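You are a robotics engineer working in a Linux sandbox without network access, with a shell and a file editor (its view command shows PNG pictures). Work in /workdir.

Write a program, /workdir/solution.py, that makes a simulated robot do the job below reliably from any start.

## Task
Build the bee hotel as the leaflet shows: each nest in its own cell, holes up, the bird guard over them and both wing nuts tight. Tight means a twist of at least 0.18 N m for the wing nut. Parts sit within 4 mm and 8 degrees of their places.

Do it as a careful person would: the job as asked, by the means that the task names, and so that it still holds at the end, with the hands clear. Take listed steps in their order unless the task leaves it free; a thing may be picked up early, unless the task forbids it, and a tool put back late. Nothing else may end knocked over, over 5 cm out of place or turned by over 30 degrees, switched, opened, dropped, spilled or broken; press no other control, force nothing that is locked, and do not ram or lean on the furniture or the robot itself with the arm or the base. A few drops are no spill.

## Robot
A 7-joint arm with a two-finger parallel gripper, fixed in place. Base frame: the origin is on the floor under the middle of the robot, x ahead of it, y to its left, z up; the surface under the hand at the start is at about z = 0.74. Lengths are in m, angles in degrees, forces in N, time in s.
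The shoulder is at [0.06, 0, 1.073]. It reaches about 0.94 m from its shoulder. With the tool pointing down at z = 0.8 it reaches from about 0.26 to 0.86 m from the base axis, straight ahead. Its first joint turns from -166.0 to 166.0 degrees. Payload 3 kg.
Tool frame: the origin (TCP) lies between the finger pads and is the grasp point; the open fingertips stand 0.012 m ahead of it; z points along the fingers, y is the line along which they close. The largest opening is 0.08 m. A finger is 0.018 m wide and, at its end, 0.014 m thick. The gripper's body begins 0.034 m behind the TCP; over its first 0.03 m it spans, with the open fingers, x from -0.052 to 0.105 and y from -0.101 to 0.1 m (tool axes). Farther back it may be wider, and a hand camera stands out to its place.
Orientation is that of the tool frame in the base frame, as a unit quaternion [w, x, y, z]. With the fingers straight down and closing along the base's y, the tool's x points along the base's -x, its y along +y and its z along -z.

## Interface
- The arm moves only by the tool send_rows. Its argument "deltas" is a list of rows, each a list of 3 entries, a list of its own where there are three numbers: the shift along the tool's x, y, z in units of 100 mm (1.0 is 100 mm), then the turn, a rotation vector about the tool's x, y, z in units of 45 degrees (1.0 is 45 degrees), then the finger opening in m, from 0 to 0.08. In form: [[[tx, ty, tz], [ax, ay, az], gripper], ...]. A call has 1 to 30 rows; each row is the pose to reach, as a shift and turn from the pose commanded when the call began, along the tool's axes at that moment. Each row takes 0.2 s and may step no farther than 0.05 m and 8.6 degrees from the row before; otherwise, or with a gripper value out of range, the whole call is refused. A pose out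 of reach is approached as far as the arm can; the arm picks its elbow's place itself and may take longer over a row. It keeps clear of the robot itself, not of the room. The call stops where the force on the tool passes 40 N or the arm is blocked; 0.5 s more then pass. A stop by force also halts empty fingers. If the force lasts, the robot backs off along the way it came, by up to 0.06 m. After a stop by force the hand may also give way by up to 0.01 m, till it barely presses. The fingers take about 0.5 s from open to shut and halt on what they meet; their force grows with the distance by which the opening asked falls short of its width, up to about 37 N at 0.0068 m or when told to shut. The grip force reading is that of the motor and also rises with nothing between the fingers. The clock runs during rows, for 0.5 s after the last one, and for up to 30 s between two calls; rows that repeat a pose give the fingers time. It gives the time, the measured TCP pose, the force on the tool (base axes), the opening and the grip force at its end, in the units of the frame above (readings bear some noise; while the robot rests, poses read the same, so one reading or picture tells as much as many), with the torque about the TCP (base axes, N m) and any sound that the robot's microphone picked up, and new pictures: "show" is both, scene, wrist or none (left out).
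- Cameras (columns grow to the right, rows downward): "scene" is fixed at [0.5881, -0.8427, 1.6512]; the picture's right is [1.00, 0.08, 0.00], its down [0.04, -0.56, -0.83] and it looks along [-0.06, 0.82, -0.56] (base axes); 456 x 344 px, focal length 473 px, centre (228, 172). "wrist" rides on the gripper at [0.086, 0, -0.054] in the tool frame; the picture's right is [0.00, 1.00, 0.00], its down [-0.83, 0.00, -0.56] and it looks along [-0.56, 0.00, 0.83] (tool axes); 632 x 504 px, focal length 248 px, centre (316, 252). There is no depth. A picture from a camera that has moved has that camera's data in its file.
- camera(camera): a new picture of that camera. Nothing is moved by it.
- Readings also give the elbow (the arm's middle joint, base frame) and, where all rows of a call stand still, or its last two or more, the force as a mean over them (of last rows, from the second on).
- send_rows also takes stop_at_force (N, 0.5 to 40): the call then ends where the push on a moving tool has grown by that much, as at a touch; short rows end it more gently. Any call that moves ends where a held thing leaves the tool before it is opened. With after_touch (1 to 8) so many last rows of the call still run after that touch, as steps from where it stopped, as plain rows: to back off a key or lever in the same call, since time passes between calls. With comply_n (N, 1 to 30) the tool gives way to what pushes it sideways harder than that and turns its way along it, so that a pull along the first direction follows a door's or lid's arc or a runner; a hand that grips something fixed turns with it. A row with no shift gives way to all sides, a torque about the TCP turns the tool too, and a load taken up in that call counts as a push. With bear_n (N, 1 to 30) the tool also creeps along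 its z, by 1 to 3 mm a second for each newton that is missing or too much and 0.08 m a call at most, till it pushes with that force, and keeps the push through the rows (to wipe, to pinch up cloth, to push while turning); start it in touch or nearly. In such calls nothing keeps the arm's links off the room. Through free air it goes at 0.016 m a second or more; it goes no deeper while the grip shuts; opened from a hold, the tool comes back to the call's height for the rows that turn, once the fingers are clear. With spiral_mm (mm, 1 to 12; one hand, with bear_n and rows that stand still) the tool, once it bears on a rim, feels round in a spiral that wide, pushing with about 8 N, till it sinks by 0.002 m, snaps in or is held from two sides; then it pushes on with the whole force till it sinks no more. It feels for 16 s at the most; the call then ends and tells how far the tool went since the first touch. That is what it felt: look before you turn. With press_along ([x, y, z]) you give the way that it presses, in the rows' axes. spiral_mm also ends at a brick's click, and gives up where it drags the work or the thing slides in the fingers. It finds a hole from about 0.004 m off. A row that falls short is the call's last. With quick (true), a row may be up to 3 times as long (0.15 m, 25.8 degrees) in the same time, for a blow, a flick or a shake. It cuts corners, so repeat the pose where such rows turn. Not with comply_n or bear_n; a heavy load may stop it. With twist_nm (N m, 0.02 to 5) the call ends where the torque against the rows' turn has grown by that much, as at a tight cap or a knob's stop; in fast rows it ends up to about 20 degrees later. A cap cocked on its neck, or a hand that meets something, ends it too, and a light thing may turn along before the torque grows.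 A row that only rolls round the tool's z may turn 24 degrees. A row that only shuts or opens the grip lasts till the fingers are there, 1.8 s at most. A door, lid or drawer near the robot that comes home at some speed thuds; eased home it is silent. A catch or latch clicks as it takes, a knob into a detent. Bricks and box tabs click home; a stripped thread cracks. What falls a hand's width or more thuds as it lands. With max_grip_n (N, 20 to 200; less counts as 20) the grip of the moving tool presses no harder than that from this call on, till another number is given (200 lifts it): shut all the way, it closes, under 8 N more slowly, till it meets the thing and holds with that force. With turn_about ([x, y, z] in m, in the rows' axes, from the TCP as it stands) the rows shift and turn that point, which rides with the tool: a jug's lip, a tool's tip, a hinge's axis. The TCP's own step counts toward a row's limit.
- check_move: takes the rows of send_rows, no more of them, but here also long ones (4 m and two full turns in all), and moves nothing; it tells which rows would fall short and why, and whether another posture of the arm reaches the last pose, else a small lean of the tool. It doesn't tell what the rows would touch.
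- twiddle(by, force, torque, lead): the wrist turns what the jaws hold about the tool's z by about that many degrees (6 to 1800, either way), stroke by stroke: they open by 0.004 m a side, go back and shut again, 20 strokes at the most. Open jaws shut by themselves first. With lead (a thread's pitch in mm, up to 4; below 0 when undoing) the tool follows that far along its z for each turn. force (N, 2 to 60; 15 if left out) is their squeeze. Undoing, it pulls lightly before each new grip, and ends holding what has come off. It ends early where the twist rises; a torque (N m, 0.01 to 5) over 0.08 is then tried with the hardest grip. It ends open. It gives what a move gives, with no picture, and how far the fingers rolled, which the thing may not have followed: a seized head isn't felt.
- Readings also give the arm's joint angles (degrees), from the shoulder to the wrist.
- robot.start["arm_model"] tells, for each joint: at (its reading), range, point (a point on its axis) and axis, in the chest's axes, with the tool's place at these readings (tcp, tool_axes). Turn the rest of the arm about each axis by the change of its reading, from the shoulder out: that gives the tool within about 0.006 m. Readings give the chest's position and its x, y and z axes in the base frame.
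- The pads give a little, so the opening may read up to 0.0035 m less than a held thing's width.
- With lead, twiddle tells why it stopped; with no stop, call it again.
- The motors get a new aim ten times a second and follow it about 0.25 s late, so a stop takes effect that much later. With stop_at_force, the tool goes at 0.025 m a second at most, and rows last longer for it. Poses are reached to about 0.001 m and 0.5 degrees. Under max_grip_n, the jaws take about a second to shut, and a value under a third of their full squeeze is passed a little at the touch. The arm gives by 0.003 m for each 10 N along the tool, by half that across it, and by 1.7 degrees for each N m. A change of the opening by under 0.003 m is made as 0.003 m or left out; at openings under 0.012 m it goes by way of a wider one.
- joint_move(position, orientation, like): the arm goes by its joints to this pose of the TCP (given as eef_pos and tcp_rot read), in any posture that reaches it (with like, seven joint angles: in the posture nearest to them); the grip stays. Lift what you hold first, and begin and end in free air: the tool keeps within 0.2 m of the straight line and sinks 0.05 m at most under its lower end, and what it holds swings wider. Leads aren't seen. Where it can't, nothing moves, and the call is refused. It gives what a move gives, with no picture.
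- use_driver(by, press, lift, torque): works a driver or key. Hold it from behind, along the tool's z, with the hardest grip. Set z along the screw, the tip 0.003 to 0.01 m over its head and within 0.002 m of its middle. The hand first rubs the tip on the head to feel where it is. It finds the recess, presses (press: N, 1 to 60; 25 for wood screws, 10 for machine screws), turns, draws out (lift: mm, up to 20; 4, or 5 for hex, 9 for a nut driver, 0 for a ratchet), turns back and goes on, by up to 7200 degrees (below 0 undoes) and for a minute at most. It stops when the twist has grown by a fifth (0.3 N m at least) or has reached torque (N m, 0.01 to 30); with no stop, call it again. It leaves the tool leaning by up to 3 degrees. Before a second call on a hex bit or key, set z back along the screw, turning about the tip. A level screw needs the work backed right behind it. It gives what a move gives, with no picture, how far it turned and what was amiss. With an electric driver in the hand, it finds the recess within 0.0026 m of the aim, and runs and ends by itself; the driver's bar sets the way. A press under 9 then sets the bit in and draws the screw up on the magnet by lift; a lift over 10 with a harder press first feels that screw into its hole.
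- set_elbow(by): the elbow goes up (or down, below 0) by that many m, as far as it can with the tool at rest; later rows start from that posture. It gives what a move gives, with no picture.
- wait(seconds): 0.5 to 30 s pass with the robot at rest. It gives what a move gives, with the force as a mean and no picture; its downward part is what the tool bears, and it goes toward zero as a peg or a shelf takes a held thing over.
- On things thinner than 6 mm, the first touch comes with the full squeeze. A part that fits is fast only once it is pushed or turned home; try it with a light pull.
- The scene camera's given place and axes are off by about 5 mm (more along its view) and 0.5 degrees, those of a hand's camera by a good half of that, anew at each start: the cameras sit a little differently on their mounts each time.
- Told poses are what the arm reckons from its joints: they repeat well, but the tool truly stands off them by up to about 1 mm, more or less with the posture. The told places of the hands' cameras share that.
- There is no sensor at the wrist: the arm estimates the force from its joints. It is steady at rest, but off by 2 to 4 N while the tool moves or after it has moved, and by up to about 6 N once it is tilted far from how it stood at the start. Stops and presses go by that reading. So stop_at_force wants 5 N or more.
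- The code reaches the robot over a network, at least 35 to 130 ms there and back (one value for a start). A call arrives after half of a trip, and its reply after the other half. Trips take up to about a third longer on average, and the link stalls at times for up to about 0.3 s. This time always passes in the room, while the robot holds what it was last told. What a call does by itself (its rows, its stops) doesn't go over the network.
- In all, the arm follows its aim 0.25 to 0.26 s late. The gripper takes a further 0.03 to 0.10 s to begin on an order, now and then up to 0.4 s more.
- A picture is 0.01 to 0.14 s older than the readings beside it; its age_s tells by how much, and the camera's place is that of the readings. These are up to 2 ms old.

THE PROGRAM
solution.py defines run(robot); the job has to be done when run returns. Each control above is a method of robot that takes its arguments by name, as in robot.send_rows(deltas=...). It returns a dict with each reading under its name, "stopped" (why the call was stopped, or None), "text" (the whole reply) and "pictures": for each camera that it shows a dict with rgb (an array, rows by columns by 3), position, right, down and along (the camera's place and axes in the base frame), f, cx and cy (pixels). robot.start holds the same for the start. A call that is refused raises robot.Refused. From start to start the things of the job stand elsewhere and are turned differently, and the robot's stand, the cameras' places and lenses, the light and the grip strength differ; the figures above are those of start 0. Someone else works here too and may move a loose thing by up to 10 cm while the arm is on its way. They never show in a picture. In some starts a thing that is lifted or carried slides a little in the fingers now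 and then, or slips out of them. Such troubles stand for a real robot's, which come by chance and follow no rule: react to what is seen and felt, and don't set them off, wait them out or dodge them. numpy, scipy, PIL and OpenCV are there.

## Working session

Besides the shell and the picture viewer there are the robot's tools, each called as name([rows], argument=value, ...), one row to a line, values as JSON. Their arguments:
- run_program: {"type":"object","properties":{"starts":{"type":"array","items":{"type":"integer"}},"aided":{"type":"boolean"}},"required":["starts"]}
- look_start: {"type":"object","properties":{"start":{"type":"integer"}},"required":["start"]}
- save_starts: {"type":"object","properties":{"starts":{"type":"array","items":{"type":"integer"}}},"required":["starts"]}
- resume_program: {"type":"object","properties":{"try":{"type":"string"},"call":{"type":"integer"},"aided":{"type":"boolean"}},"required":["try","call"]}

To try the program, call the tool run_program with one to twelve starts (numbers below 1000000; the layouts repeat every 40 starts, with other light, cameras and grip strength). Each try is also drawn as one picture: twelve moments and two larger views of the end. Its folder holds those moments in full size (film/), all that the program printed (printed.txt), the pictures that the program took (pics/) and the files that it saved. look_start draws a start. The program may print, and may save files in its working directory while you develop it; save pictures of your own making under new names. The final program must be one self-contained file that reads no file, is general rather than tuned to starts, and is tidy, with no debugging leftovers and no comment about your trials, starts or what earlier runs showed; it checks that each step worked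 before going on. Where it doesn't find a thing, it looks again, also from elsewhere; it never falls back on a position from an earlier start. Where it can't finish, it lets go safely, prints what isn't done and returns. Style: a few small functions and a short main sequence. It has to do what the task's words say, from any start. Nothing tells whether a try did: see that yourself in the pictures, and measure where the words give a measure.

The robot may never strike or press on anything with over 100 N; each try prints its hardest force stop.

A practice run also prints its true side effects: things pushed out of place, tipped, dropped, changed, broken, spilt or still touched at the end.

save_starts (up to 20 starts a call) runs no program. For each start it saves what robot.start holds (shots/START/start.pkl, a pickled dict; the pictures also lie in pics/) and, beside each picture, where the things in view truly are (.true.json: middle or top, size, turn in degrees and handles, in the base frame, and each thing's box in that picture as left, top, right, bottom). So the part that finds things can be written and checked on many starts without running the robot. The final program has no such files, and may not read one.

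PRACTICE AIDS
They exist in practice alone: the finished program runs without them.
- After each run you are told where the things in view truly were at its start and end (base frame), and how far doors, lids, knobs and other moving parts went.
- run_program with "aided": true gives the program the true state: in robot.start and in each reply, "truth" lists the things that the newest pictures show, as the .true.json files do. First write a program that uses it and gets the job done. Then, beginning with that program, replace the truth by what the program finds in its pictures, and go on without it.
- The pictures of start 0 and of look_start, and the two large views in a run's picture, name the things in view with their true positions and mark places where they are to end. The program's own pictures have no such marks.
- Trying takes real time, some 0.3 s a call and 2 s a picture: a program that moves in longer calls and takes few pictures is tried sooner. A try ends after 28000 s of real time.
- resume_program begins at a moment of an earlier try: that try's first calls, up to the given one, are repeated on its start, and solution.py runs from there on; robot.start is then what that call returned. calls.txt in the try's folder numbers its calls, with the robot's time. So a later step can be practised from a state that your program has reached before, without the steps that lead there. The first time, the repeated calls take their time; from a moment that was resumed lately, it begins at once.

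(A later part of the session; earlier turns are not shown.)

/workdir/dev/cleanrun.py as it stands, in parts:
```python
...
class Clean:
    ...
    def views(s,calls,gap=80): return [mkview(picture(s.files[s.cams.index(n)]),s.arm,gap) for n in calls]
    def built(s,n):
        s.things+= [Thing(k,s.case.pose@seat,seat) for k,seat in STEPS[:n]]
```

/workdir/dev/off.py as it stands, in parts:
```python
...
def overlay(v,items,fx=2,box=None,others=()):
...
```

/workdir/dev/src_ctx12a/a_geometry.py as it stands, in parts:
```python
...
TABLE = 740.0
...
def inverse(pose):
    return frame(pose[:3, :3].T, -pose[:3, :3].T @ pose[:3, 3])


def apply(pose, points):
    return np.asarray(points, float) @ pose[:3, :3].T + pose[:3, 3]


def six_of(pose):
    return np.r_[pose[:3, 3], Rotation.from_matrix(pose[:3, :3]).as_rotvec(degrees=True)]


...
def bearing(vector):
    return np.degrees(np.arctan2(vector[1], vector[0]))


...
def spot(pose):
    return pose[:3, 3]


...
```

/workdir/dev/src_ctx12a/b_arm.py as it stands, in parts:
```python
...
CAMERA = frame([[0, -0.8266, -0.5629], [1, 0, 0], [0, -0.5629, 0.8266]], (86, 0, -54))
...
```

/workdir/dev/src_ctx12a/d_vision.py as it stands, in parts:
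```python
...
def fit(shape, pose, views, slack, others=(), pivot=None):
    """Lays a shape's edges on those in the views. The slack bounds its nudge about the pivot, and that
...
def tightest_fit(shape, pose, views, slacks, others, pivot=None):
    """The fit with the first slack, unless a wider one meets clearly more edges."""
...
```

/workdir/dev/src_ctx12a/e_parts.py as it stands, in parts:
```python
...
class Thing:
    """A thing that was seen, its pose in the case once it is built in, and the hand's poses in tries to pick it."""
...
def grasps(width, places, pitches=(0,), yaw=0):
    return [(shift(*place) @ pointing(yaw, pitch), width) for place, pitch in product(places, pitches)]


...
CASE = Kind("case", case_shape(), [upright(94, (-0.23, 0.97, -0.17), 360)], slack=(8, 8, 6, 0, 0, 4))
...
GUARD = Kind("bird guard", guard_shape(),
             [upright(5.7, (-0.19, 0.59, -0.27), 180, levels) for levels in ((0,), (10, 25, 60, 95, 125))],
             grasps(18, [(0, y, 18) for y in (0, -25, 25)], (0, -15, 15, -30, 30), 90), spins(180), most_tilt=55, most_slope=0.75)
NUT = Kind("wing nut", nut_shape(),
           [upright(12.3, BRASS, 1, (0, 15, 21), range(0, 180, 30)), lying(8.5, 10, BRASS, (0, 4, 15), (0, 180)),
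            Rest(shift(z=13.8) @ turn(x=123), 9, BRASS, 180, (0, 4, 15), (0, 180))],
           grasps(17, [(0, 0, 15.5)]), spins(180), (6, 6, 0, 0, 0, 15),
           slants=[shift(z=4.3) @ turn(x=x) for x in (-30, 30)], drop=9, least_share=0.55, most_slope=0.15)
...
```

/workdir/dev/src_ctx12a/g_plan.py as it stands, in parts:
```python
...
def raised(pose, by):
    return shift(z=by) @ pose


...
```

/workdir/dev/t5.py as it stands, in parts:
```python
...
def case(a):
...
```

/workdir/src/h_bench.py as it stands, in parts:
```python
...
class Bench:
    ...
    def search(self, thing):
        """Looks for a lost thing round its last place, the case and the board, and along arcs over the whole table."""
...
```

```bash
cd /workdir; cat dev/off.py; cat dev/instr.py; cat src/d_vision.py
```

```text
"""Offline helpers: load run pictures as Views."""
import sys,glob,json,os,pickle,time,re
sys.path.insert(0,'/workdir/dev')
for f in sorted(glob.glob('/workdir/src/*.py')): exec(compile(open(f).read(),f,'exec'))
from sheet import sheet
import truth as _t
class FakeArm:
    def __init__(s): s.mount=CAMERA; s.gap=80; s.bias=np.eye(4)
def picture(f):
    p=json.load(open(f[:-4]+'.json')); p['rgb']=cv2.imread(f)[...,::-1].copy(); return p
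def mkview(p,arm,gap=80):
    arm.pose=arm.bias@camera_pose(p)@inverse(CAMERA); arm.gap=gap; v=View(p,arm); v.rgb=p['rgb']; return v
def run_dir(r): return glob.glob(f'/workdir/runs/{r}*')[0] if not os.path.isdir(r) else r
def run_views(r,which=slice(1,9),arm=None):
    arm=arm or FakeArm(); fs=sorted(glob.glob(run_dir(r)+'/pics/*_wrist.png'))[which]
    return arm,[mkview(picture(f),arm) for f in fs]
KEY={'bee hotel case':'case','long divider':'long','short divider':'short','spacer':'spacer','pale nest block':'pale','reed bundle':'reed','red nest block':'red','grey nest block':'grey','brown nest block':'brown','nest log':'log','bird guard':'guard','wing nut':'nut'}
def true_pose(t):
    c=1000*np.array(t['centre']); n=KEY.get(t['name']); P=standing(*c,t['yaw'])
    if n=='case': return P@shift(0,-35.4,-74.5)
    if n=='spacer' and t['tilt']>45: return P@turn(x=90)@shift(z=-19)
    return P@shift(z=-{'long':35,'short':35,'spacer':19,'guard':8,'nut':11}.get(n,45))
def truths(start): return [(KEY[t['name']],true_pose(t)) for t in _t.things(start%40) if t['name'] in KEY]
def overlay(v,items,fx=2,box=None,others=()):
    pts=[v.trace(s,p,p,others)[0] for s,p in items]; allp=np.vstack(pts+[np.zeros((0,2))])
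    if box is None: x0,y0,x1,y1=0,0,632,470
    elif len(box)==2:
        c=(allp.max(0)+allp.min(0))/2 if len(allp) else np.array([316,252]); x0,y0=np.clip(c-np.array(box)/2,0,np.array([632,504])-box).astype(int); x1,y1=x0+box[0],y0+box[1]
    else: x0,y0,x1,y1=box
    im=cv2.resize(v.rgb[y0:y1,x0:x1,::-1],None,fx=fx,fy=fx,interpolation=cv2.INTER_CUBIC)
    for p in (allp+0.5-[x0,y0])*fx-0.5: cv2.circle(im,(int(round(p[0])),int(round(p[1]))),1 if fx>1.5 else 0,(255,0,255),-1)
    return im
np.set_printoptions(precision=2,suppress=True,linewidth=160)
K=dict(case=CASE,long=LONG,short=SHORT,spacer=SPACER,pale=PALE,red=RED,grey=GREY,brown=BROWN,log=LOG,reed=REED,guard=GUARD,nut=NUT,board=BOARD,leaflet=LEAFLET)
def kind_named(n): return next(v for v in globals().values() if isinstance(v,Kind) and v.name==n)
class Replay:
    def __init__(s,r):
        s.d=run_dir(r); s.F=pickle.load(open(s.d+'/fits.pkl','rb')); s.files=sorted(glob.glob(s.d+'/pics/*_wrist.png'),key=lambda f:int(os.path.basename(f).split('_')[0])); s.arm=FakeArm()
        s.cams=[int(l.split()[0]) for l in open(s.d+'/calls.txt') if l.split()[-1]=='camera']
        s.files=[f for f in s.files if not f.endswith('/000_wrist.png')]
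    def view(s,n,hand,gap):
        p=picture(s.files[s.cams.index(n)]); s.arm.pose=hand; s.arm.gap=gap; v=View(p,s.arm); v.rgb=p['rgb']; v.n=n; v.age=p.get('age_s'); return v
    def get(s,n,name=None,k=0):
        f=[f for f in s.F if f['views'][0][0]==n and (name is None or f['name'].startswith(name))][k]; s.arm.mount=f['mount']
        f['V']=[s.view(*v) for v in f['views']]; f['shape']=kind_named(f['name']).shape; f['O']=[Thing(kind_named(a),b) for a,b in f['others']]; return f
    def show(s,n,name=None,fx=1.5,box=None,which='after',k=0):
        f=s.get(n,name,k); im=overlay(f['V'][0],[(f['shape'],f[which])],fx,box,f['O']); cv2.putText(im,f"{n} {f['share']:.2f}",(5,20),0,0.6,(0,255,255),2); return im
def load_state(r):
    st=pickle.load(open(run_dir(r)+'/state.pkl','rb')); return [Thing(kind_named(t[0]),*t[1:]) for t in st['things']],st
def views_of(r,calls,gap=80):
    R=Replay(r); things,st=load_state(r); R.arm.mount=st['mount']; out=[]
    for n in calls:
        p=picture(R.files[R.cams.index(n)]); out.append(R.view(n,st['bias']@camera_pose(p)@inverse(CAMERA),gap))
    return out,things,st
def true_at(r,n,name):
    T=pickle.load(open(run_dir(r)+'/truth.pkl','rb')); return [x for x in T[n] if x['name'].endswith(name)]


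# ---- development instrumentation
import pickle as _pk, traceback as _tb, time as _time
np.set_printoptions(precision=2,suppress=True,linewidth=200)
_TRUTH={}; _L=open('log.txt','w'); _N=[0]; _B=[None]; _FITS=[]; _J=[]
def log(*a): print(f'[{_N[0]}]',*a,file=_L,flush=True)
class _Robot:
    def __init__(s,r): s.r=r; s.start=r.start; s.Refused=r.Refused
    def __getattr__(s,n):
        def f(**k):
            o=getattr(s.r,n)(**k); _N[0]+=1
            if 'joint angles' in o: _J.append((_N[0],n,o['joint angles'],o['eef_pos'],o['elbow']))
            if n=='camera': s.last=o
            elif o.get('stopped') or 'out of reach' in o['text'] or 'sound' in o['text'] or 'heard' in o['text']:
                log('  CALL',n,{a:b for a,b in k.items() if a!='deltas'},'|',' ; '.join(l for l in o['text'].split('\n') if not l.startswith(('chest','elbow','tcp_rot','joints allow','time_s','truth','wrist_t','grasp_f'))).replace('the commanded pose','').replace('joint angles','j')[:330])
            return o
        return f
_KEYS={'stopped','text','time_s','eef_pos','tcp_rot','ft_force','wrist_torque','opening','grasp_force','joint angles','elbow','chest position','chest axes','pictures','mean force',"joints allow a turn about the tool's z of",'truth'}
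_fit=fit; _infind=[0]
def _name(shape): return next((v.name for v in globals().values() if isinstance(v,Kind) and v.shape is shape),'?')
def fit(shape,pose,views,slack,others=(),pivot=None):
    q,sh=_fit(shape,pose,views,slack,others,pivot)
    if not _infind[0]:
        pv=standing(*apply(pose,shape.middle),bearing(pose[:3,0])) if pivot is None else pivot
        log('   fit',_name(shape),'hand' if pivot is not None else '',f'{sh:.2f}',six_of(inverse(pv)@q@inverse(pose)@pv),[v.n for v in views])
        _FITS.append(dict(name=_name(shape),before=pose,after=q,share=sh,slack=slack,pivot=pivot,views=[(v.n,v.hand,v.gap) for v in views],mount=_B[0].arm.mount,others=[(t.kind.name,t.pose) for t in others]))
    return q,sh
_find=find
def find(kind,*a):
    _infind[0]=1; LOGF.clear(); t=_find(kind,*a); _infind[0]=0
    rows=sorted([(round(c*s*s,2),round(c,2),round(float(s),2)) for _,_,_,c,s,o in LOGF if not o])[::-1][:3]
    log('  find',kind.name,t and (t.middle.round(0),round(t.pose[2,2],1)),[tuple(map(float,r)) for r in rows]); return t
_look=Arm.look
def _lk(s):
    was=s.pose; v=_look(s); v.n=_N[0]; v.gap=s.gap; e=six_of(inverse(was)@s.pose)
    if abs(e).max()>0.7: log('   pose off',e)
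    b=_B[0]; tr=s.robot.last.get('truth')
    if b and tr:
        _TRUTH[_N[0]]=tr
        for t in b.things:
            c=[x for x in tr if x['name'].endswith(t.kind.name)]
            if not c or t.kind in (CASE,LEAFLET,BOARD) or (t.lost and _N[0]<30): continue
            m=apply(s.pose@inverse(b.grasp),t.shape.middle) if t is b.held else t.middle
            x=min(c,key=lambda x:norm(1000*np.array(x['centre'])-m)); e=1000*np.array(x['centre'])-m
            if t is b.held: log('   TRUE held',t.kind.name,'err(tool)',e@s.pose[:3,:3],'tilt',x['tilt'],'believed',round(np.degrees(np.arccos(min(1,abs((s.pose@inverse(b.grasp))[2,2])))),1))
            elif norm(e)>6 and (len(c)>1 or sum(o.kind is t.kind for o in b.things)==1): log('   TRUE off',t.kind.name,e,'at',x['centre'],'tilt',x['tilt'])
    return v
Arm.look=_lk
def _wrap(owner,name,show):
    f=getattr(owner,name) if owner else globals()[name]
    def g(*a,**k):
        t=_time.process_time()
        try: r=f(*a,**k)
        except Trouble as e: log(' TROUBLE in',name,':',e); raise
        s=show(r,*a,**k)
        if s is not None: log(s,f'({_time.process_time()-t:.1f}s)' if _time.process_time()-t>2 else '')
        return r
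    setattr(owner,name,g) if owner else globals().__setitem__(name,g)
_wrap(Arm,'feel',lambda r,s,goal,*a,**k:f'  feel {r} left {spot(s.pose)-spot(goal)}')
_wrap(Arm,'grip',lambda r,s,o:f'  grip {o} gap {s.gap:.1f} f {s.reply["grasp_force"]}')
_wrap(None,'plan',lambda r,t,*a,**k:None if t not in _B[0].things else f' plan {t.kind.name} '+(f'{polar(t.pose@r[0][0])} g {spot(r[0][1])} w {r[0][2]} goal {polar(r[1])[:3]} up {r[1][2,2]:.1f}' if r else 'NONE'))
_wrap(None,'line_up',lambda r,b,*a,**k:f'  lined up rise {r[1]} {polar(b.arm.pose)} in case {six_of(inverse(b.case.pose)@r[0])}')
_wrap(None,'build_in',lambda r,b,k,*a:f'=== build_in {k.name} {bool(r)} t={b.arm.reply["time_s"]}')
_wrap(None,'tighten',lambda r,b,*a:f'=== tighten {r} z={b.arm.pose[2,3]-75-15.5-TABLE:.1f} t={b.arm.reply["time_s"]}')
_wrap(Arm,'twist_at_rest',lambda r,s:f'  twist reading {r} gap {s.gap:.1f} z {s.pose[2,3]-15.5-TABLE:.1f}')
_wrap(Bench,'review',lambda r,s,p:f'  reviewed {p} lost {[t.kind.name for t in s.things if t.lost]}')
_wrap(None,'mottle',lambda r,v,p,o:f'  mottle {r:.3f}')
_wrap(None,'set_aside',lambda r,b,t:f'=== set_aside {t.kind.name} {r} fallen {t.fallen}')
_wrap(Arm,'unwind',lambda r,s,g:f'  unwound {s.reply["joint angles"]}')
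_search=Bench.search; _miss=[0]
def _srch(s,t):
    try: _search(s,t)
    except Trouble:
        _miss[0]+=1
        if _miss[0]>1: raise RuntimeError('dev: gave up on '+t.kind.name)
        raise
Bench.search=_srch
_wrap(None,'put_down',lambda r,b:'  put down')
_init=Bench.__init__
Bench.__init__=lambda s,*a:(_init(s,*a),_B.__setitem__(0,s))[0]
_wrap(None,'recover',lambda r,b:f'=== recovered')
_wrap(None,'survey',lambda r,b,*a:f'=== surveyed, mount {six_of(inverse(CAMERA)@b.arm.mount)} bias {spot(b.arm.bias)}')
_run=run
def run(robot):
    try: _run(_Robot(robot))
    except Exception: s=_tb.format_exc(); log(s); print(s.strip().split('\n')[-1][:200])
    b=_B[0]; _pk.dump(dict(things=[(t.kind.name,t.pose,t.seat,t.lost) for t in b.things],mount=b.arm.mount,bias=b.arm.bias,table=b.table,middle=b.middle,call=_N[0]),open('state.pkl','wb'))
    _pk.dump(_J,open('joints.pkl','wb')); _pk.dump(_FITS,open('fits.pkl','wb')); _pk.dump(_TRUTH,open('truth.pkl','wb'))
_wrap(None,'plan_drag',lambda r,t,*a:f' plan_drag {t.kind.name} at {t.middle} up {t.pose[2,2]:.2f} '+(f'{polar(r[0])} pull {r[1]}' if r else 'NONE'))
_wrap(None,'drag_free',lambda r,b,t:f'=== dragged {t.kind.name} {r} to {t.middle}')
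_wrap(Arm,'raise_elbow',lambda r,s:f'  elbow {s.reply["elbow"]} model {posture(s.pose)[1][-1].round(0)} j3 {s.reply["joint angles"][2]} {"SET" if "set_elbow"==_J[-1][1] else ""}')
# ---------------------------------------------------------------- seeing

def sample(image, pixels):
    """The image's values at a grid of (column, row) places."""
    return cv2.remap(image, np.asarray(pixels, np.float32), None, cv2.INTER_LINEAR)


class View:
    """A wrist picture with its edge slopes and its colours relative to the table's."""

    def __init__(self, picture, arm):
        self.arm, self.hand, self.fingers = arm, arm.pose, fingers_shape(arm.gap)
        self.focal, self.centre = picture["f"], np.array([picture["cx"], picture["cy"]]) - 0.5
        self.image = cv2.GaussianBlur(np.asarray(picture["rgb"], np.float32), None, 0.6)
        self.slopes = [cv2.Scharr(self.image, -1, *order) / 32 for order in ((1, 0), (0, 1))]

    @property
    def camera(self):
        return self.hand @ self.arm.mount

    def pixels(self, seen):
        return seen[..., :2] / np.maximum(seen[..., 2:], 1) * self.focal + self.centre

    @cached_property
    def tint(self):
        """Log brightness, redness and blueness of each pixel, all 0 on the bare table."""
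        red, green, blue = np.moveaxis(self.image, 2, 0)
        teal = (green > 1.13 * red) & (blue > 0.95 * red) & (green > 0.92 * blue) & (green > 50)
        table = np.median(self.image[teal], 0) if teal.mean() > 0.01 else np.array([100, 135, 125])
        return np.float32(np.log((self.image + 8) / (table + 8)) @ [[1 / 3, 1, 0], [1 / 3, -1, -1], [1 / 3, 0, 1]])

    @cached_property
    def steepness(self):
        """A weight for each pixel ahead of the fingers that is 1 where it looks straight down."""
        rows, columns = np.indices(self.image.shape[:2])
        rays = unit(np.dstack([columns - self.centre[0], rows - self.centre[1], np.full(rows.shape, self.focal)]))
        return np.float32(np.maximum(-rays @ self.camera[2, :3], 0) ** 8 * (rows < 318))

    def sight_of(self, point):
        return sample(self.steepness, [[self.pixels(apply(inverse(self.camera), point))]])[0, 0]

    @cached_property
    def ridges(self):
        """For eight directions, how much each pixel looks like an edge across that direction."""
        across, down = self.slopes
        xx, xy, yy = (np.einsum("ijk,ijk->ij", a, b) for a, b in ((across, across), (across, down), (down, down)))
        strength, angle = np.sqrt(xx + yy), np.arctan2(2 * xy, xx - yy)
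        strength /= strength + 12
        ridges = [strength * np.maximum(np.cos(angle - k * np.pi / 4), 0) ** 2 for k in range(8)]
        return np.stack([cv2.GaussianBlur(cv2.dilate(ridge, np.ones((2, 2))), None, 0.8) for ridge in ridges])

    def shows(self, points, others):
        """Which points lie in the picture and are hidden neither by the fingers nor by other things."""
        pixels, eye = self.pixels(apply(inverse(self.camera), points)), spot(self.camera)
        keep = (pixels > 4).all(1) & (pixels < (627, 460)).all(1)
        for blocker, place, margin in [(self.fingers, self.hand, 1.0), *((t.shape, t.pose, -0.5) for t in others)]:
            keep[keep] = ~blocker.hides(apply(inverse(place), points[keep]), apply(inverse(place), eye), margin)
        return keep

    def trace(self, shape, pose, pivot, others):
        """A shape's visible edge points: their pixels, their normals, and how fast the pixels move
        with a nudge of the shape about the pivot and with a nudge of the camera."""
        eye, to_camera = spot(self.camera), inverse(self.camera)
        edges = shape.contour(apply(inverse(pose), eye))
        points, tangents = apply(pose, edges[:, :3]), edges[:, 3:] @ (to_camera @ pose)[:3, :3].T
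        keep = self.shows(points, others)
        seen, arms = apply(to_camera, points[keep]), apply(inverse(pivot), points[keep])
        lens = np.zeros((len(seen), 2, 3))
        lens[:, [0, 1], [0, 1]], lens[:, :, 2] = 1, -seen[:, :2] / seen[:, 2:]
        lens *= self.focal / seen[:, 2, None, None]
        normals = unit(np.einsum("nij,nj->ni", lens, tangents[keep]))[:, ::-1] * [1, -1]
        shifts = lens @ (to_camera @ pivot)[:3, :3]
        turns, swings = np.radians(np.cross(arms[:, None], shifts)), np.radians(np.cross(seen[:, None], lens))
        return self.pixels(seen), normals, np.dstack([shifts, turns, -lens, -swings])

    def offsets(self, pixels, normals, reach):
        """How far along each normal the nearest strong edge lies, and how strong it is."""
        steps = np.arange(-reach - 0.5, reach + 0.6, 0.5)
        across, down = (sample(slope, pixels[:, None] + steps[:, None] * normals[:, None]) for slope in self.slopes)
        slopes = norm(across * normals[:, 0, None, None] + down * normals[:, 1, None, None])
        before, here, after = slopes[:, :-2], slopes[:, 1:-1], slopes[:, 2:]
        peaks = here * (here >= before) * (here > after)
        best = np.arange(len(pixels)), (peaks * np.exp(-(steps[1:-1] / reach) ** 2)).argmax(1)
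        bend = np.minimum(before[best] - 2 * here[best] + after[best], -1e-6)
        return steps[1:-1][best[1]] + np.clip(0.25 * (before[best] - after[best]) / bend, -0.5, 0.5), peaks[best]


def direction_of(normals):
    """Which of the eight ridge directions each normal has."""
    return np.rint(np.arctan2(normals[..., 1], normals[..., 0]) * 8 / np.pi).astype(int) % 8


def coarse_step(traces, slack):
    """The nudge within the slack that lays the most edge points on edges of their direction."""
    dice, best = np.random.default_rng(0), np.zeros(6)
    for spread in (1.0, 0.4, 0.15):
        tries = np.vstack([best, best + dice.uniform(-spread, spread, (int(300 + 1500 * spread), 6)) * slack])
        scores = []
        for view, pixels, normals, rates in traces:
            some = dice.permutation(len(pixels))[:400 // len(traces)]
            places = np.rint(pixels[some, :, None] + rates[some, :, :6] @ tries.T).astype(int)
            scores.append(view.ridges[direction_of(normals[some, None]), places[:, 1].clip(0, 503), places[:, 0].clip(0, 631)])
        best = tries[np.argmax(np.vstack(scores).mean(0) - 0.01 * ((tries / slack) ** 2).sum(1))]
    return best


def fine_step(traces, reach, slack, moved):
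    """The robust least-squares nudge onto the nearest edges, and the share of points that it lays on one."""
    rows = np.vstack([np.einsum("ni,nij->nj", normals, rates) for _, _, normals, rates in traces]) * slack
    misses, strengths = np.hstack([view.offsets(pixels, normals, reach) for view, pixels, normals, _ in traces])
    step = np.zeros(12)
    for _ in range(6):
        weights = np.clip(strengths / 12 - 0.15, 0, 1) / (1 + ((misses - rows @ step) / (0.3 * reach)) ** 2)
        step = np.linalg.solve(rows.T * weights @ rows + np.eye(12), rows.T @ (weights * misses) - moved / slack)
    return step * slack, ((abs(misses - rows @ step) < 0.8) & (strengths > 4)).mean()


def fit(shape, pose, views, slack, others=(), pivot=None):
    """Lays a shape's edges on those in the views. The slack bounds its nudge about the pivot, and that
    of the camera's mount if it has twelve numbers. Gives the pose and the share of edges that were met."""
    pivot = standing(*apply(pose, shape.middle), bearing(pose[:3, 0])) if pivot is None else pivot
    reaches = (2.5, 1.5, 1.5) if len(slack) == 6 else (5, 4, 3, 2, 1.5, 1.5)
    slack, moved, share = np.r_[slack, np.zeros(12 - len(slack))] + 1e-6, np.zeros(12), 0.0
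    start = inverse(pivot) @ pose
    for reach in (None, *reaches):
        traces = [(view, *view.trace(shape, pose, pivot, others)) for view in views]
        traces = [trace for trace in traces if len(trace[1]) > 11]
        if not traces:
            return pose, 0.0
        if reach:
            step, share = fine_step(traces, reach, slack, moved)
        else:
            step = np.r_[coarse_step(traces, slack[:6]), np.zeros(6)]
        moved += step
        pose = pivot @ nudge(moved[:6]) @ start
        views[0].arm.mount = views[0].arm.mount @ nudge(step[6:])
    return pose, share


def tightest_fit(shape, pose, views, slacks, others, pivot=None):
    """The fit with the first slack, unless a wider one meets clearly more edges."""
    best, merit = pose, 0.0
    for rank, slack in enumerate(slacks):
        if merit < 0.9 - 0.1 * rank:
            fitted, share = fit(shape, pose, views, slack, others, pivot)
            if share - 0.1 * rank > merit:
                best, merit = fitted, share - 0.1 * rank
    return best, merit
```

```bash
cd /workdir; python - <<'E'
import re
s=open('dev/cleanrun.py').read()
s=s.replace("s.cams=[int(l.split()[0]) for l in open(s.d+'/calls.txt') if l.split()[-1]=='camera']","s.cams=[int(l.split()[0]) for l in open(s.d+'/calls.txt') if l.split()[-1]=='camera'] if os.path.exists(s.d+'/calls.txt') else [int(os.path.basename(f).split('_')[0]) for f in s.files]")
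open('dev/cleanrun.py','w').write(s)
E
cat > /tmp/n105.py <<'E'
exec(open('/workdir/dev/cleanrun.py').read())
C=Clean('056_start105')
print('mount',six_of(inverse(CAMERA)@C.arm.mount), 'case',spot(C.case.pose),bearing(C.case.pose[:3,0]))
C.things=[t for t in C.things if t.kind is not GUARD]
C.built(13)
def place(p):
    C.case.pose=raised(p,TABLE-p[2,3])
    for t in C.things:
        if t.seat is not None: t.pose=C.case.pose@t.seat
def others(t): return [o for o in C.things if o is not t]
for calls in ([321,323,325],[489,491,493]):
    V=C.views(calls); p,sh=fit(CASE.shape,C.case.pose,V,(8,8,0,0,0,4),others(C.case)); place(p); print(calls,spot(p),bearing(p[:3,0]),sh)
ims=[]
for n,y in ((308,-61),(310,-61),(337,-61),(339,-61),(475,61),(477,61)):
    v=C.views([n],16)[0]
    g0=NUT.grasps[0][0]; pose=v.hand@inverse(g0)
    slacks=((1, 0.5, 1, 0.7, 0.7, 0.7), (5, 0.6, 7, 1.5, 8, 1.5), (18, 0.6, 10, 1.5, 14, 1.5))
    q,sh=tightest_fit(NUT.shape,pose,[v],slacks,C.things,v.hand)
    nut=Thing(NUT,q)
    p,s2=fit(CASE.shape,C.case.pose,[v],(5,5,0,0,0,4),others(C.case)+[nut])
    stud=apply(C.case.pose,(0,y,149)); stud2=apply(p,(0,y,149))
    T=lambda w: apply(inverse(v.hand),w)
    print(n,'nut in tool',T(spot(q)),'sh',round(sh,2),'tilt',six_of(inverse(pose)@q)[3:],'| stud (multi-view) in tool',T(stud),' (this view)',T(stud2),round(s2,2))
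    ims.append(overlay(v,[(CASE.shape,p),(NUT.shape,q)],1,None,others(C.case)))
cv2.imwrite('/workdir/view/a.png',np.vstack([np.hstack(ims[i:i+2]) for i in (0,2,4)]))
E
time python /tmp/n105.py
```

```text
mount [ 0.72  0.32 -1.72  0.    0.26 -0.16] case [484.04 461.91 740.  ] 47.25301386122723
[321, 323, 325] [483.78 461.85 740.  ] 47.16121577955986 0.7690476190476191
[489, 491, 493] [484.75 460.34 740.  ] 46.522947652860125 0.7990373044524669
308 nut in tool [-3.64 -0.02 17.16] sh 0.61 tilt [-0.33 -0.63 -0.15] | stud (multi-view) in tool [-1.4  -2.98 35.11]  (this view) [-2.61 -1.21 35.11] 0.83
310 nut in tool [-3.83  0.19 17.12] sh 0.63 tilt [ 0.12 -1.42 -0.04] | stud (multi-view) in tool [-2.16 -2.84 22.96]  (this view) [-3.59 -0.91 22.98] 0.73
337 nut in tool [-1.07  0.08 15.35] sh 0.69 tilt [0.03 0.32 0.03] | stud (multi-view) in tool [-0.54 -2.87 34.39]  (this view) [-1.71 -0.71 34.39] 0.73
339 nut in tool [-3.74  0.36 16.86] sh 0.67 tilt [ 0.64 -1.23  0.26] | stud (multi-view) in tool [-1.03 -1.7  20.48]  (this view) [-2.41  0.33 20.48] 0.74
475 nut in tool [-3.06  0.08 16.31] sh 0.63 tilt [0.11 0.15 0.11] | stud (multi-view) in tool [-0.18 -2.21 33.84]  (this view) [-0.3  -1.98 33.84] 0.78
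477 nut in tool [-0.83  0.15 14.79] sh 0.69 tilt [0.14 0.19 0.11] | stud (multi-view) in tool [-3.   -0.09 21.77]  (this view) [-3.14  0.12 21.77] 0.75
real	0m8.652s
user	0m8.666s
sys	0m0.342s
```

View /workdir/view/a.png

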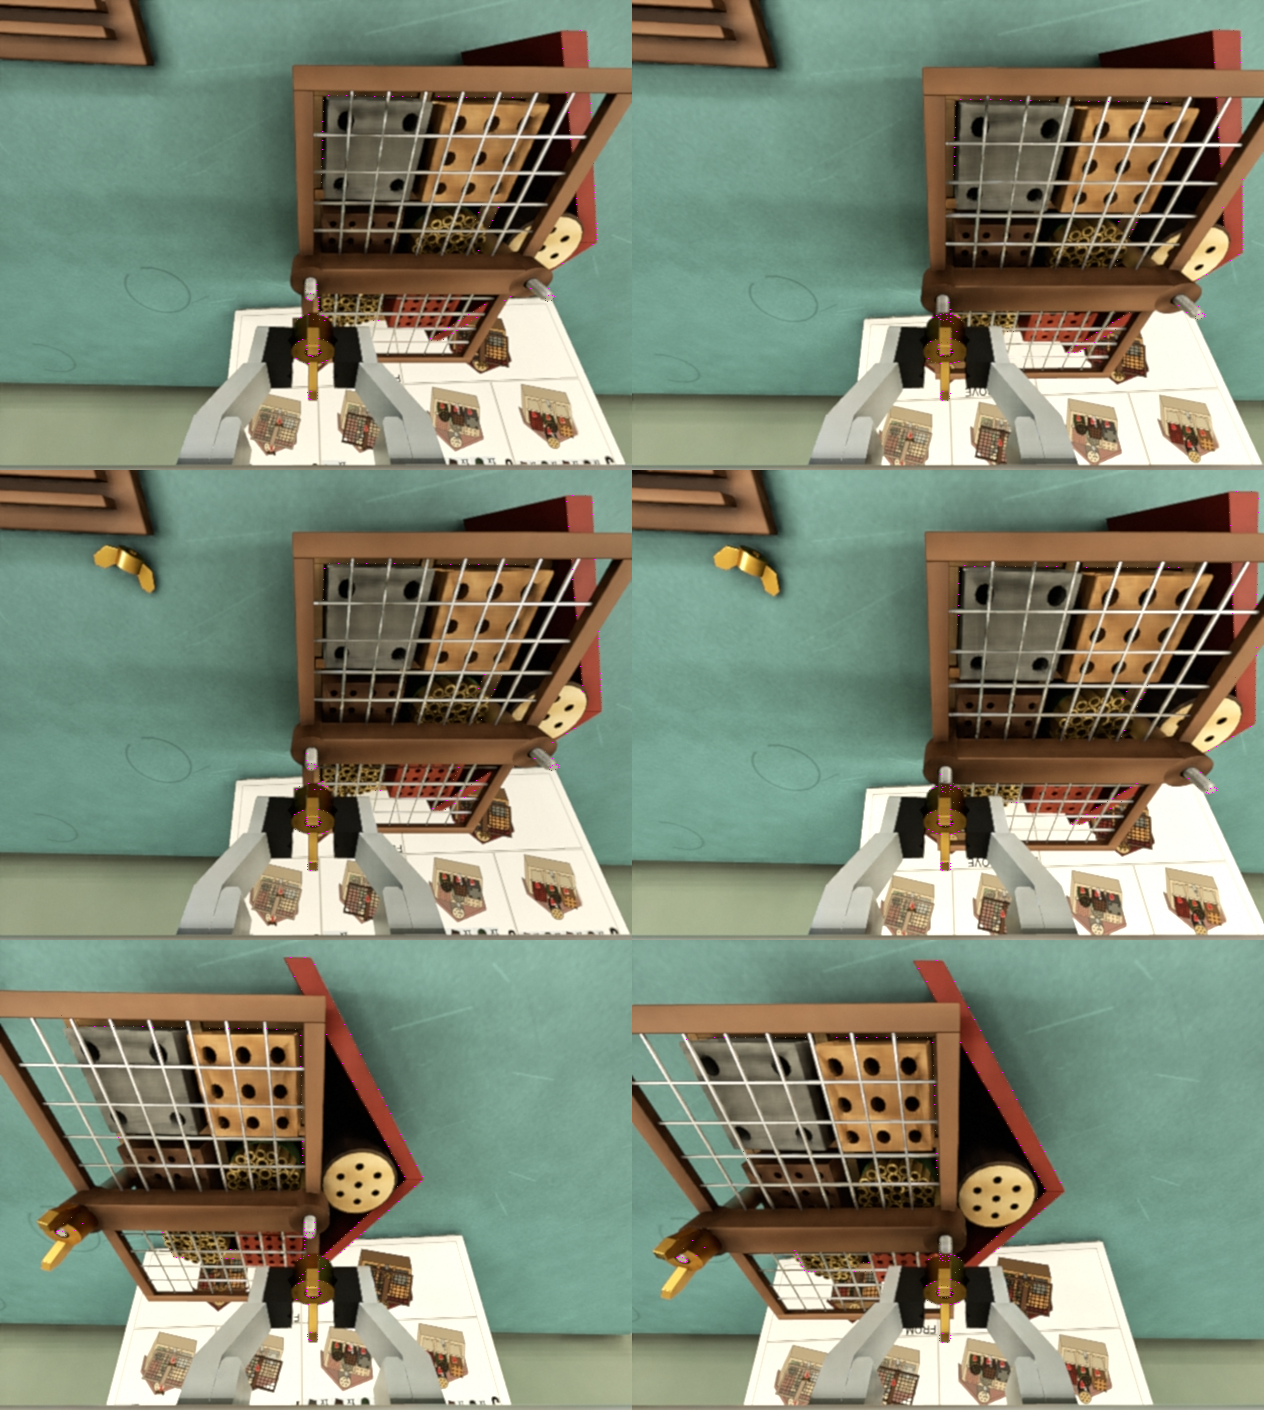

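```bash
cd /workdir; cat > /tmp/held.py <<'E'
import glob,re,numpy as np
np.set_printoptions(precision=1,suppress=True,linewidth=170)
def nums(s): return [float(x) for x in re.findall(r'-?\d+\.?\d*(?:e-?\d+)?',s)]
rows={}
for f in sorted(glob.glob('runs/0[2-5]*/log.txt')):
    L=open(f).read().split('\n'); first=False
    for i,l in enumerate(L):
        if 'grip 0' in l: first=True
        m=re.search(r'TRUE held (wing nut|spacer) err\(tool\) \[(.*?)\] tilt (\S+) believed (\S+)',l)
        if m:
            e=nums(m.group(2)); 
            fits=[x for x in L[i+1:i+4] if 'fit '+m.group(1)+' hand' in x]
            if float(m.group(4))<3 and fits:
                d=nums(fits[0].split('hand')[1].split(']')[0])
                rows.setdefault((m.group(1),first),[]).append((f[5:17],e,float(m.group(3)),d[:4]))
            first=False
for k,v in rows.items():
    E=np.array([r[1] for r in v]); print(k,len(v),'median',np.median(E,0),'p5',np.percentile(E,5,axis=0),'p95',np.percentile(E,95,axis=0))
    for r in v:
        if np.abs(r[1]).max()>1.7: print('   ',r)
E
python /tmp/held.py | cut -c1-150 | head -70; grep -h -A3 "lined up" runs/05[34]*/log.txt runs/04*/log.txt | grep -A2 "142\.\|141\.9" | grep feel | awk '{print $3,$(NF-1),$NF}' | head -60 | tr '\n' ';'
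```

```text
('spacer', True) 210 median [-0.1  0.1 -0.3] p5 [-1.5 -0.7 -1.3] p95 [1.3 1.  1.2]
    ('022_start15/', [1.76, 0.03, -0.45], 1.0, [0.94, 0.44, 0.29, 0.14])
    ('023_start19/', [-0.93, -0.6, -2.44], 1.0, [0.68, -1.53, 0.12, -1.9])
    ('023_start8/l', [-1.91, 0.8, -0.91], 0.0, [0.86, -0.94, 0.12, -0.04])
    ('028_start22/', [-1.98, 0.87, 0.62], 0.0, [0.68, -0.7, 0.18, 0.53])
    ('028_start23/', [-0.67, -2.26, -0.53], 1.0, [0.49, 0.01, 0.03, -0.24])
    ('028_start25/', [1.11, 2.14, -1.12], 0.0, [0.92, 0.08, -0.07, -0.6])
    ('028_start25/', [0.94, 1.81, -0.66], 1.0, [0.88, 0.28, -0.07, -0.01])
    ('032_start12/', [1.37, 0.59, 2.51], 0.0, [0.46, 0.72, 0.11, 1.07])
    ('043_start49/', [-2.26, 0.41, 1.25], 1.0, [0.91, -0.67, 0.01, 0.97])
    ('043_start57/', [-1.78, -0.31, 0.34], 0.0, [0.82, -0.68, -0.09, 0.62])
    ('043_start58/', [-2.31, 0.01, 2.21], 179.0, [0.55, 0.64, -0.14, 1.18])
    ('043_start61/', [-0.25, 0.54, 1.81], 0.0, [0.86, 0.54, 0.1, 2.24])
    ('043_start61/', [-1.88, 0.33, -0.69], 0.0, [0.94, -0.37, 0.09, -0.48])
    ('044_start71/', [-2.23, 0.89, 0.34], 180.0, [0.47, -0.63, 0.17, 0.43])
    ('047_start77/', [-1.8, 0.66, 3.77], 1.0, [0.49, 0.57, 0.2, 1.4])
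    ('048_start78/', [0.1, 0.15, -1.85], 0.0, [0.84, 0.22, -0.24, -0.64])
    ('051_start25/', [1.72, 1.37, -1.15], 0.0, [0.89, 0.67, -0.09, -0.63])
    ('054_start25/', [1.91, 1.36, -0.59], 0.0, [0.66, 0.25, 0.1, 1.45])
    ('054_start7/l', [-1.36, 0.22, 10.84], 1.0, [0.59, -0.19, 0.16, 0.49])
    ('054_start7/l', [-2.14, 0.09, 2.67], 4.0, [0.55, 0.54, 0.17, 0.51])
('spacer', False) 292 median [-0.1  0.2 -0.5] p5 [-3.1 -0.8 -1.8] p95 [1.1 1.3 0.7]
    ('022_start19/', [1.92, -1.12, -0.72], 0.0, [0.77, -0.09, 0.01, -0.02])
    ('023_start19/', [1.28, -1.1, -2.51], 180.0, [0.7, 0.02, 0.04, 0.13])
    ('028_start23/', [-2.45, -0.67, 1.02], 3.0, [0.69, -0.06, -0.36, -0.06])
    ('028_start23/', [-2.88, -0.03, -4.04], 4.0, [0.82, -0.57, -0.18, -0.3])
    ('030_start39/', [-2.25, 0.85, 0.37], 4.0, [0.72, 0.12, -0.14, -0.01])
    ('033_start12/', [-2.15, -0.4, -1.56], 7.0, [0.86, 0.09, 0.05, -0.07])
    ('033_start12/', [-1.76, -0.19, -0.99], 6.0, [0.84, 0.15, -0.0, -0.16])
    ('033_start12/', [-1.37, -0.05, -1.83], 6.0, [0.82, 0.09, -0.0, -0.15])
    ('033_start12/', [-1.15, -0.8, -1.78], 6.0, [0.79, 0.1, 0.01, -0.16])
    ('043_start58/', [-2.99, -0.45, -1.52], 6.0, [0.76, -0.03, 0.0, -0.04])
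    ('043_start58/', [-2.89, -0.96, -1.95], 6.0, [0.84, 0.12, 0.04, -0.12])
    ('043_start58/', [-2.56, -0.34, -1.82], 6.0, [0.78, 0.09, 0.03, -0.11])
    ('043_start58/', [-3.17, -0.57, -1.73], 6.0, [0.75, -0.04, -0.06, 0.02])
    ('043_start58/', [-3.22, -0.95, -1.97], 7.0, [0.71, -0.02, -0.03, -0.07])
    ('043_start58/', [-2.9, 0.32, -2.65], 6.0, [0.71, 0.38, 0.04, -0.39])
    ('043_start58/', [-3.25, -0.29, -2.25], 6.0, [0.71, 0.1, 0.02, -0.21])
    ('043_start58/', [-3.04, 0.15, -1.92], 7.0, [0.72, 0.37, 0.03, -0.38])
    ('043_start58/', [-3.27, 0.0, -2.0], 6.0, [0.75, 0.04, -0.02, -0.15])
    ('043_start58/', [-3.09, 0.49, -1.82], 6.0, [0.67, 0.28, -0.02, -0.42])
    ('043_start58/', [-3.44, 0.83, -1.53], 6.0, [0.75, 0.11, 0.01, -0.19])
    ('043_start58/', [-3.43, -0.27, -2.48], 174.0, [0.8, -0.19, 0.02, 0.11])
    ('043_start58/', [-3.23, 0.98, -1.85], 174.0, [0.79, 0.02, 0.02, -0.04])
    ('043_start58/', [-3.01, 1.12, -1.8], 174.0, [0.78, 0.01, 0.06, -0.09])
    ('043_start58/', [-3.93, 1.02, -1.43], 174.0, [0.82, 0.13, -0.01, -0.16])
    ('043_start58/', [-3.68, 1.4, -1.67], 174.0, [0.76, 0.16, 0.03, -0.22])
    ('043_start58/', [-2.97, 1.28, -1.78], 175.0, [0.79, 0.14, -0.03, -0.22])
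    ('043_start58/', [-3.43, 0.51, -1.65], 175.0, [0.79, 0.06, 0.01, -0.14])
    ('043_start61/', [-2.18, 0.69, -0.7], 0.0, [0.96, -0.09, 0.04, 0.02])
    ('044_start71/', [-2.54, 1.34, 1.7], 175.0, [0.6, -0.01, 0.05, -0.11])
    ('044_start71/', [-3.49, 0.48, 2.38], 175.0, [0.66, 0.37, 0.37, 0.42])
    ('044_start71/', [-4.25, 0.16, 1.44], 175.0, [0.71, -0.25, -0.01, 0.0])
    ('044_start71/', [-3.37, -0.36, 1.25], 176.0, [0.58, -0.6, -0.06, -0.49])
    ('044_start71/', [-3.28, 0.2, 1.48], 175.0, [0.66, -0.02, -0.03, 0.47])
    ('044_start71/', [-3.64, 0.27, 1.28], 176.0, [0.59, -0.86, -0.14, 0.13])
    ('044_start71/', [-1.81, 0.97, -0.02], 176.0, [0.68, -0.76, -0.08, 0.18])
    ('044_start71/', [-1.74, 0.88, 0.51], 176.0, [0.65, -0.25, -0.06, -0.04])
    ('047_start77/', [-2.02, -0.28, 0.09], 6.0, [0.72, -0.04, -0.03, -0.07])
    ('047_start77/', [-2.19, -0.11, 0.1], 6.0, [0.78, 0.03, 0.03, 0.05])
    ('047_start77/', [-2.45, -0.42, -0.0], 6.0, [0.71, -0.01, -0.03, -0.03])
    ('047_start77/', [-2.11, -0.33, -0.9], 6.0, [0.71, 0.1, 0.06, -0.15])
    ('047_start77/', [-2.52, 0.39, -0.57], 6.0, [0.66, -0.03, -0.08, -0.01])
    ('047_start77/', [-1.87, -0.04, -0.29], 6.0, [0.74, 0.11, 0.07, -0.17])
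    ('047_start77/', [-1.94, -0.27, -0.05], 6.0, [0.66, 0.03, -0.07, -0.11])
    ('047_start77/', [-1.99, -0.52, -0.56], 5.0, [0.75, 0.09, -0.03, -0.17])
    ('047_start77/', [-1.96, 0.36, -0.26], 5.0, [0.69, 0.15, 0.05, -0.28])
    ('048_start77/', [-2.08, 0.3, 0.1], 5.0, [0.74, -0.03, 0.02, 0.02])
    ('048_start77/', [-2.5, 0.21, -0.14], 4.0, [0.75, -0.02, -0.05, -0.11])
    ('048_start77/', [-2.17, 0.61, 0.15], 4.0, [0.75, -0.07, -0.03, 0.0])
True 0. 0.];True 0. 0.];True 0. 0.];False 0.49 -0.86];True 0. 0.];False 0.55 1.87];True 0. 0.];True -0. 0.];True -0. 0.];True 0. 0.];True 0. 0.];True -0. 0.];True 0. 0.];True 0. 0.];True 0. 0.];True 0. 0.];True 0. 0.];True -0. 0.];True 0. 0.];True 0. 0.];True 0. 0.];True 0. 0.];True 0. 0.];True 0. 0.];True 0. 0.];True 0. 0.];True 0. 0.];True 0. 0.];False -0.17 4.15];True 0. 0.];True -0. 0.];True -0. 0.];True -0. 0.];True 0. 0.];True -0. 0.];True 0. 0.];True 0. 0.];True 0. 0.];True 0. 0.];True 0. 0.];False 0.45 2.79];False -0.78 3.28];False -0.6 3.23];True -0. 0.];True 0. 0.];True 0. 0.];True 0. 0.];True 0. 0.];False 0.08 3.37];False -0.08 3.46];True 0. 0.];True -0. 0.];True 0. 0.];True -0. 0.];True 0. 0.];True 0. 0.];True -0. 0.];
```

```bash
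cd /workdir; cat > /tmp/held2.py <<'E'
import glob,re,numpy as np
np.set_printoptions(precision=1,suppress=True,linewidth=170)
def nums(s): return [float(x) for x in re.findall(r'-?\d+\.?\d*(?:e-?\d+)?',s)]
rows=[]
for f in sorted(glob.glob('runs/0[2-5]*/log.txt')):
    L=open(f).read().split('\n'); cur=None
    for i,l in enumerate(L):
        if 'plan wing nut' in l and 'NONE' not in l: cur=dict(run=f[5:16],err=[],fits=[],feel=[],w=l.split(' w ')[1].split()[0],tilt=[],up=0,ok=None); rows.append(cur)
        if cur is None: continue
        m=re.search(r'TRUE held wing nut err\(tool\) \[(.*?)\] tilt (\S+)',l)
        if m: cur['err'].append(nums(m.group(1))); cur['tilt'].append(float(m.group(2)))
        if 'fit wing nut hand' in l: cur['fits'].append(nums(l.split('hand')[1].split(']')[0])[:4])
        if 'lined up' in l: cur['up']+=1; cur['rise']=l.split()[4]; cur['z']=nums(l.split('in case')[1])[2]
        if ' feel ' in l and cur['up']: cur['feel'].append(('T' if 'True' in l else 'F')+str(round(nums(l.split('left')[1])[2],1)))
        if '=== ' in l or 'TROUBLE' in l: cur['ok']=l.split('] ')[1][:38]; cur=None
R=[r for r in rows if r['up'] and r['z']>130 and r['w']=='17']
print(len(R))
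A=[r for r in R if len(r['err'])>1]
E0=np.array([r['err'][0] for r in A]); E1=np.array([r['err'][1] for r in A])
los=np.array([-.78,0,.63]); per=np.array([.63,0,.78])
for n,E in (('prior',E0),('after fit',E1)): print(n,len(E),'mean',E.mean(0),'sd',E.std(0),'los',(E@los).mean().round(2),(E@los).std().round(2),'perp',(E@per).mean().round(2),(E@per).std().round(2))
first=np.array([float(r['feel'][1][1:]) for r in R if len(r['feel'])==2]); print('2nd feel left',np.percentile(first,[0,2,10,50,90,98,100]))
for r in R:
    if len(r['feel'])!=2 or 'True' not in (r['ok'] or '') or (r['err'] and np.abs(r['err']).max()>2) or r['feel'][0][0]=='F': print(r['run'],np.array(r['err'][:3]).tolist(),r['tilt'][:1],r['feel'][:8],r['ok'])
E
python /tmp/held2.py | cut -c1-230
```

```text
Traceback (most recent call last):
  File "/tmp/held2.py", line 8, in <module>
    if 'plan wing nut' in l and 'NONE' not in l: cur=dict(run=f[5:16],err=[],fits=[],feel=[],w=l.split(' w ')[1].split()[0],tilt=[],up=0,ok=None); rows.append(cur)
                                                                                               ~~~~~~~~~~~~~~^^^
IndexError: list index out of range
```

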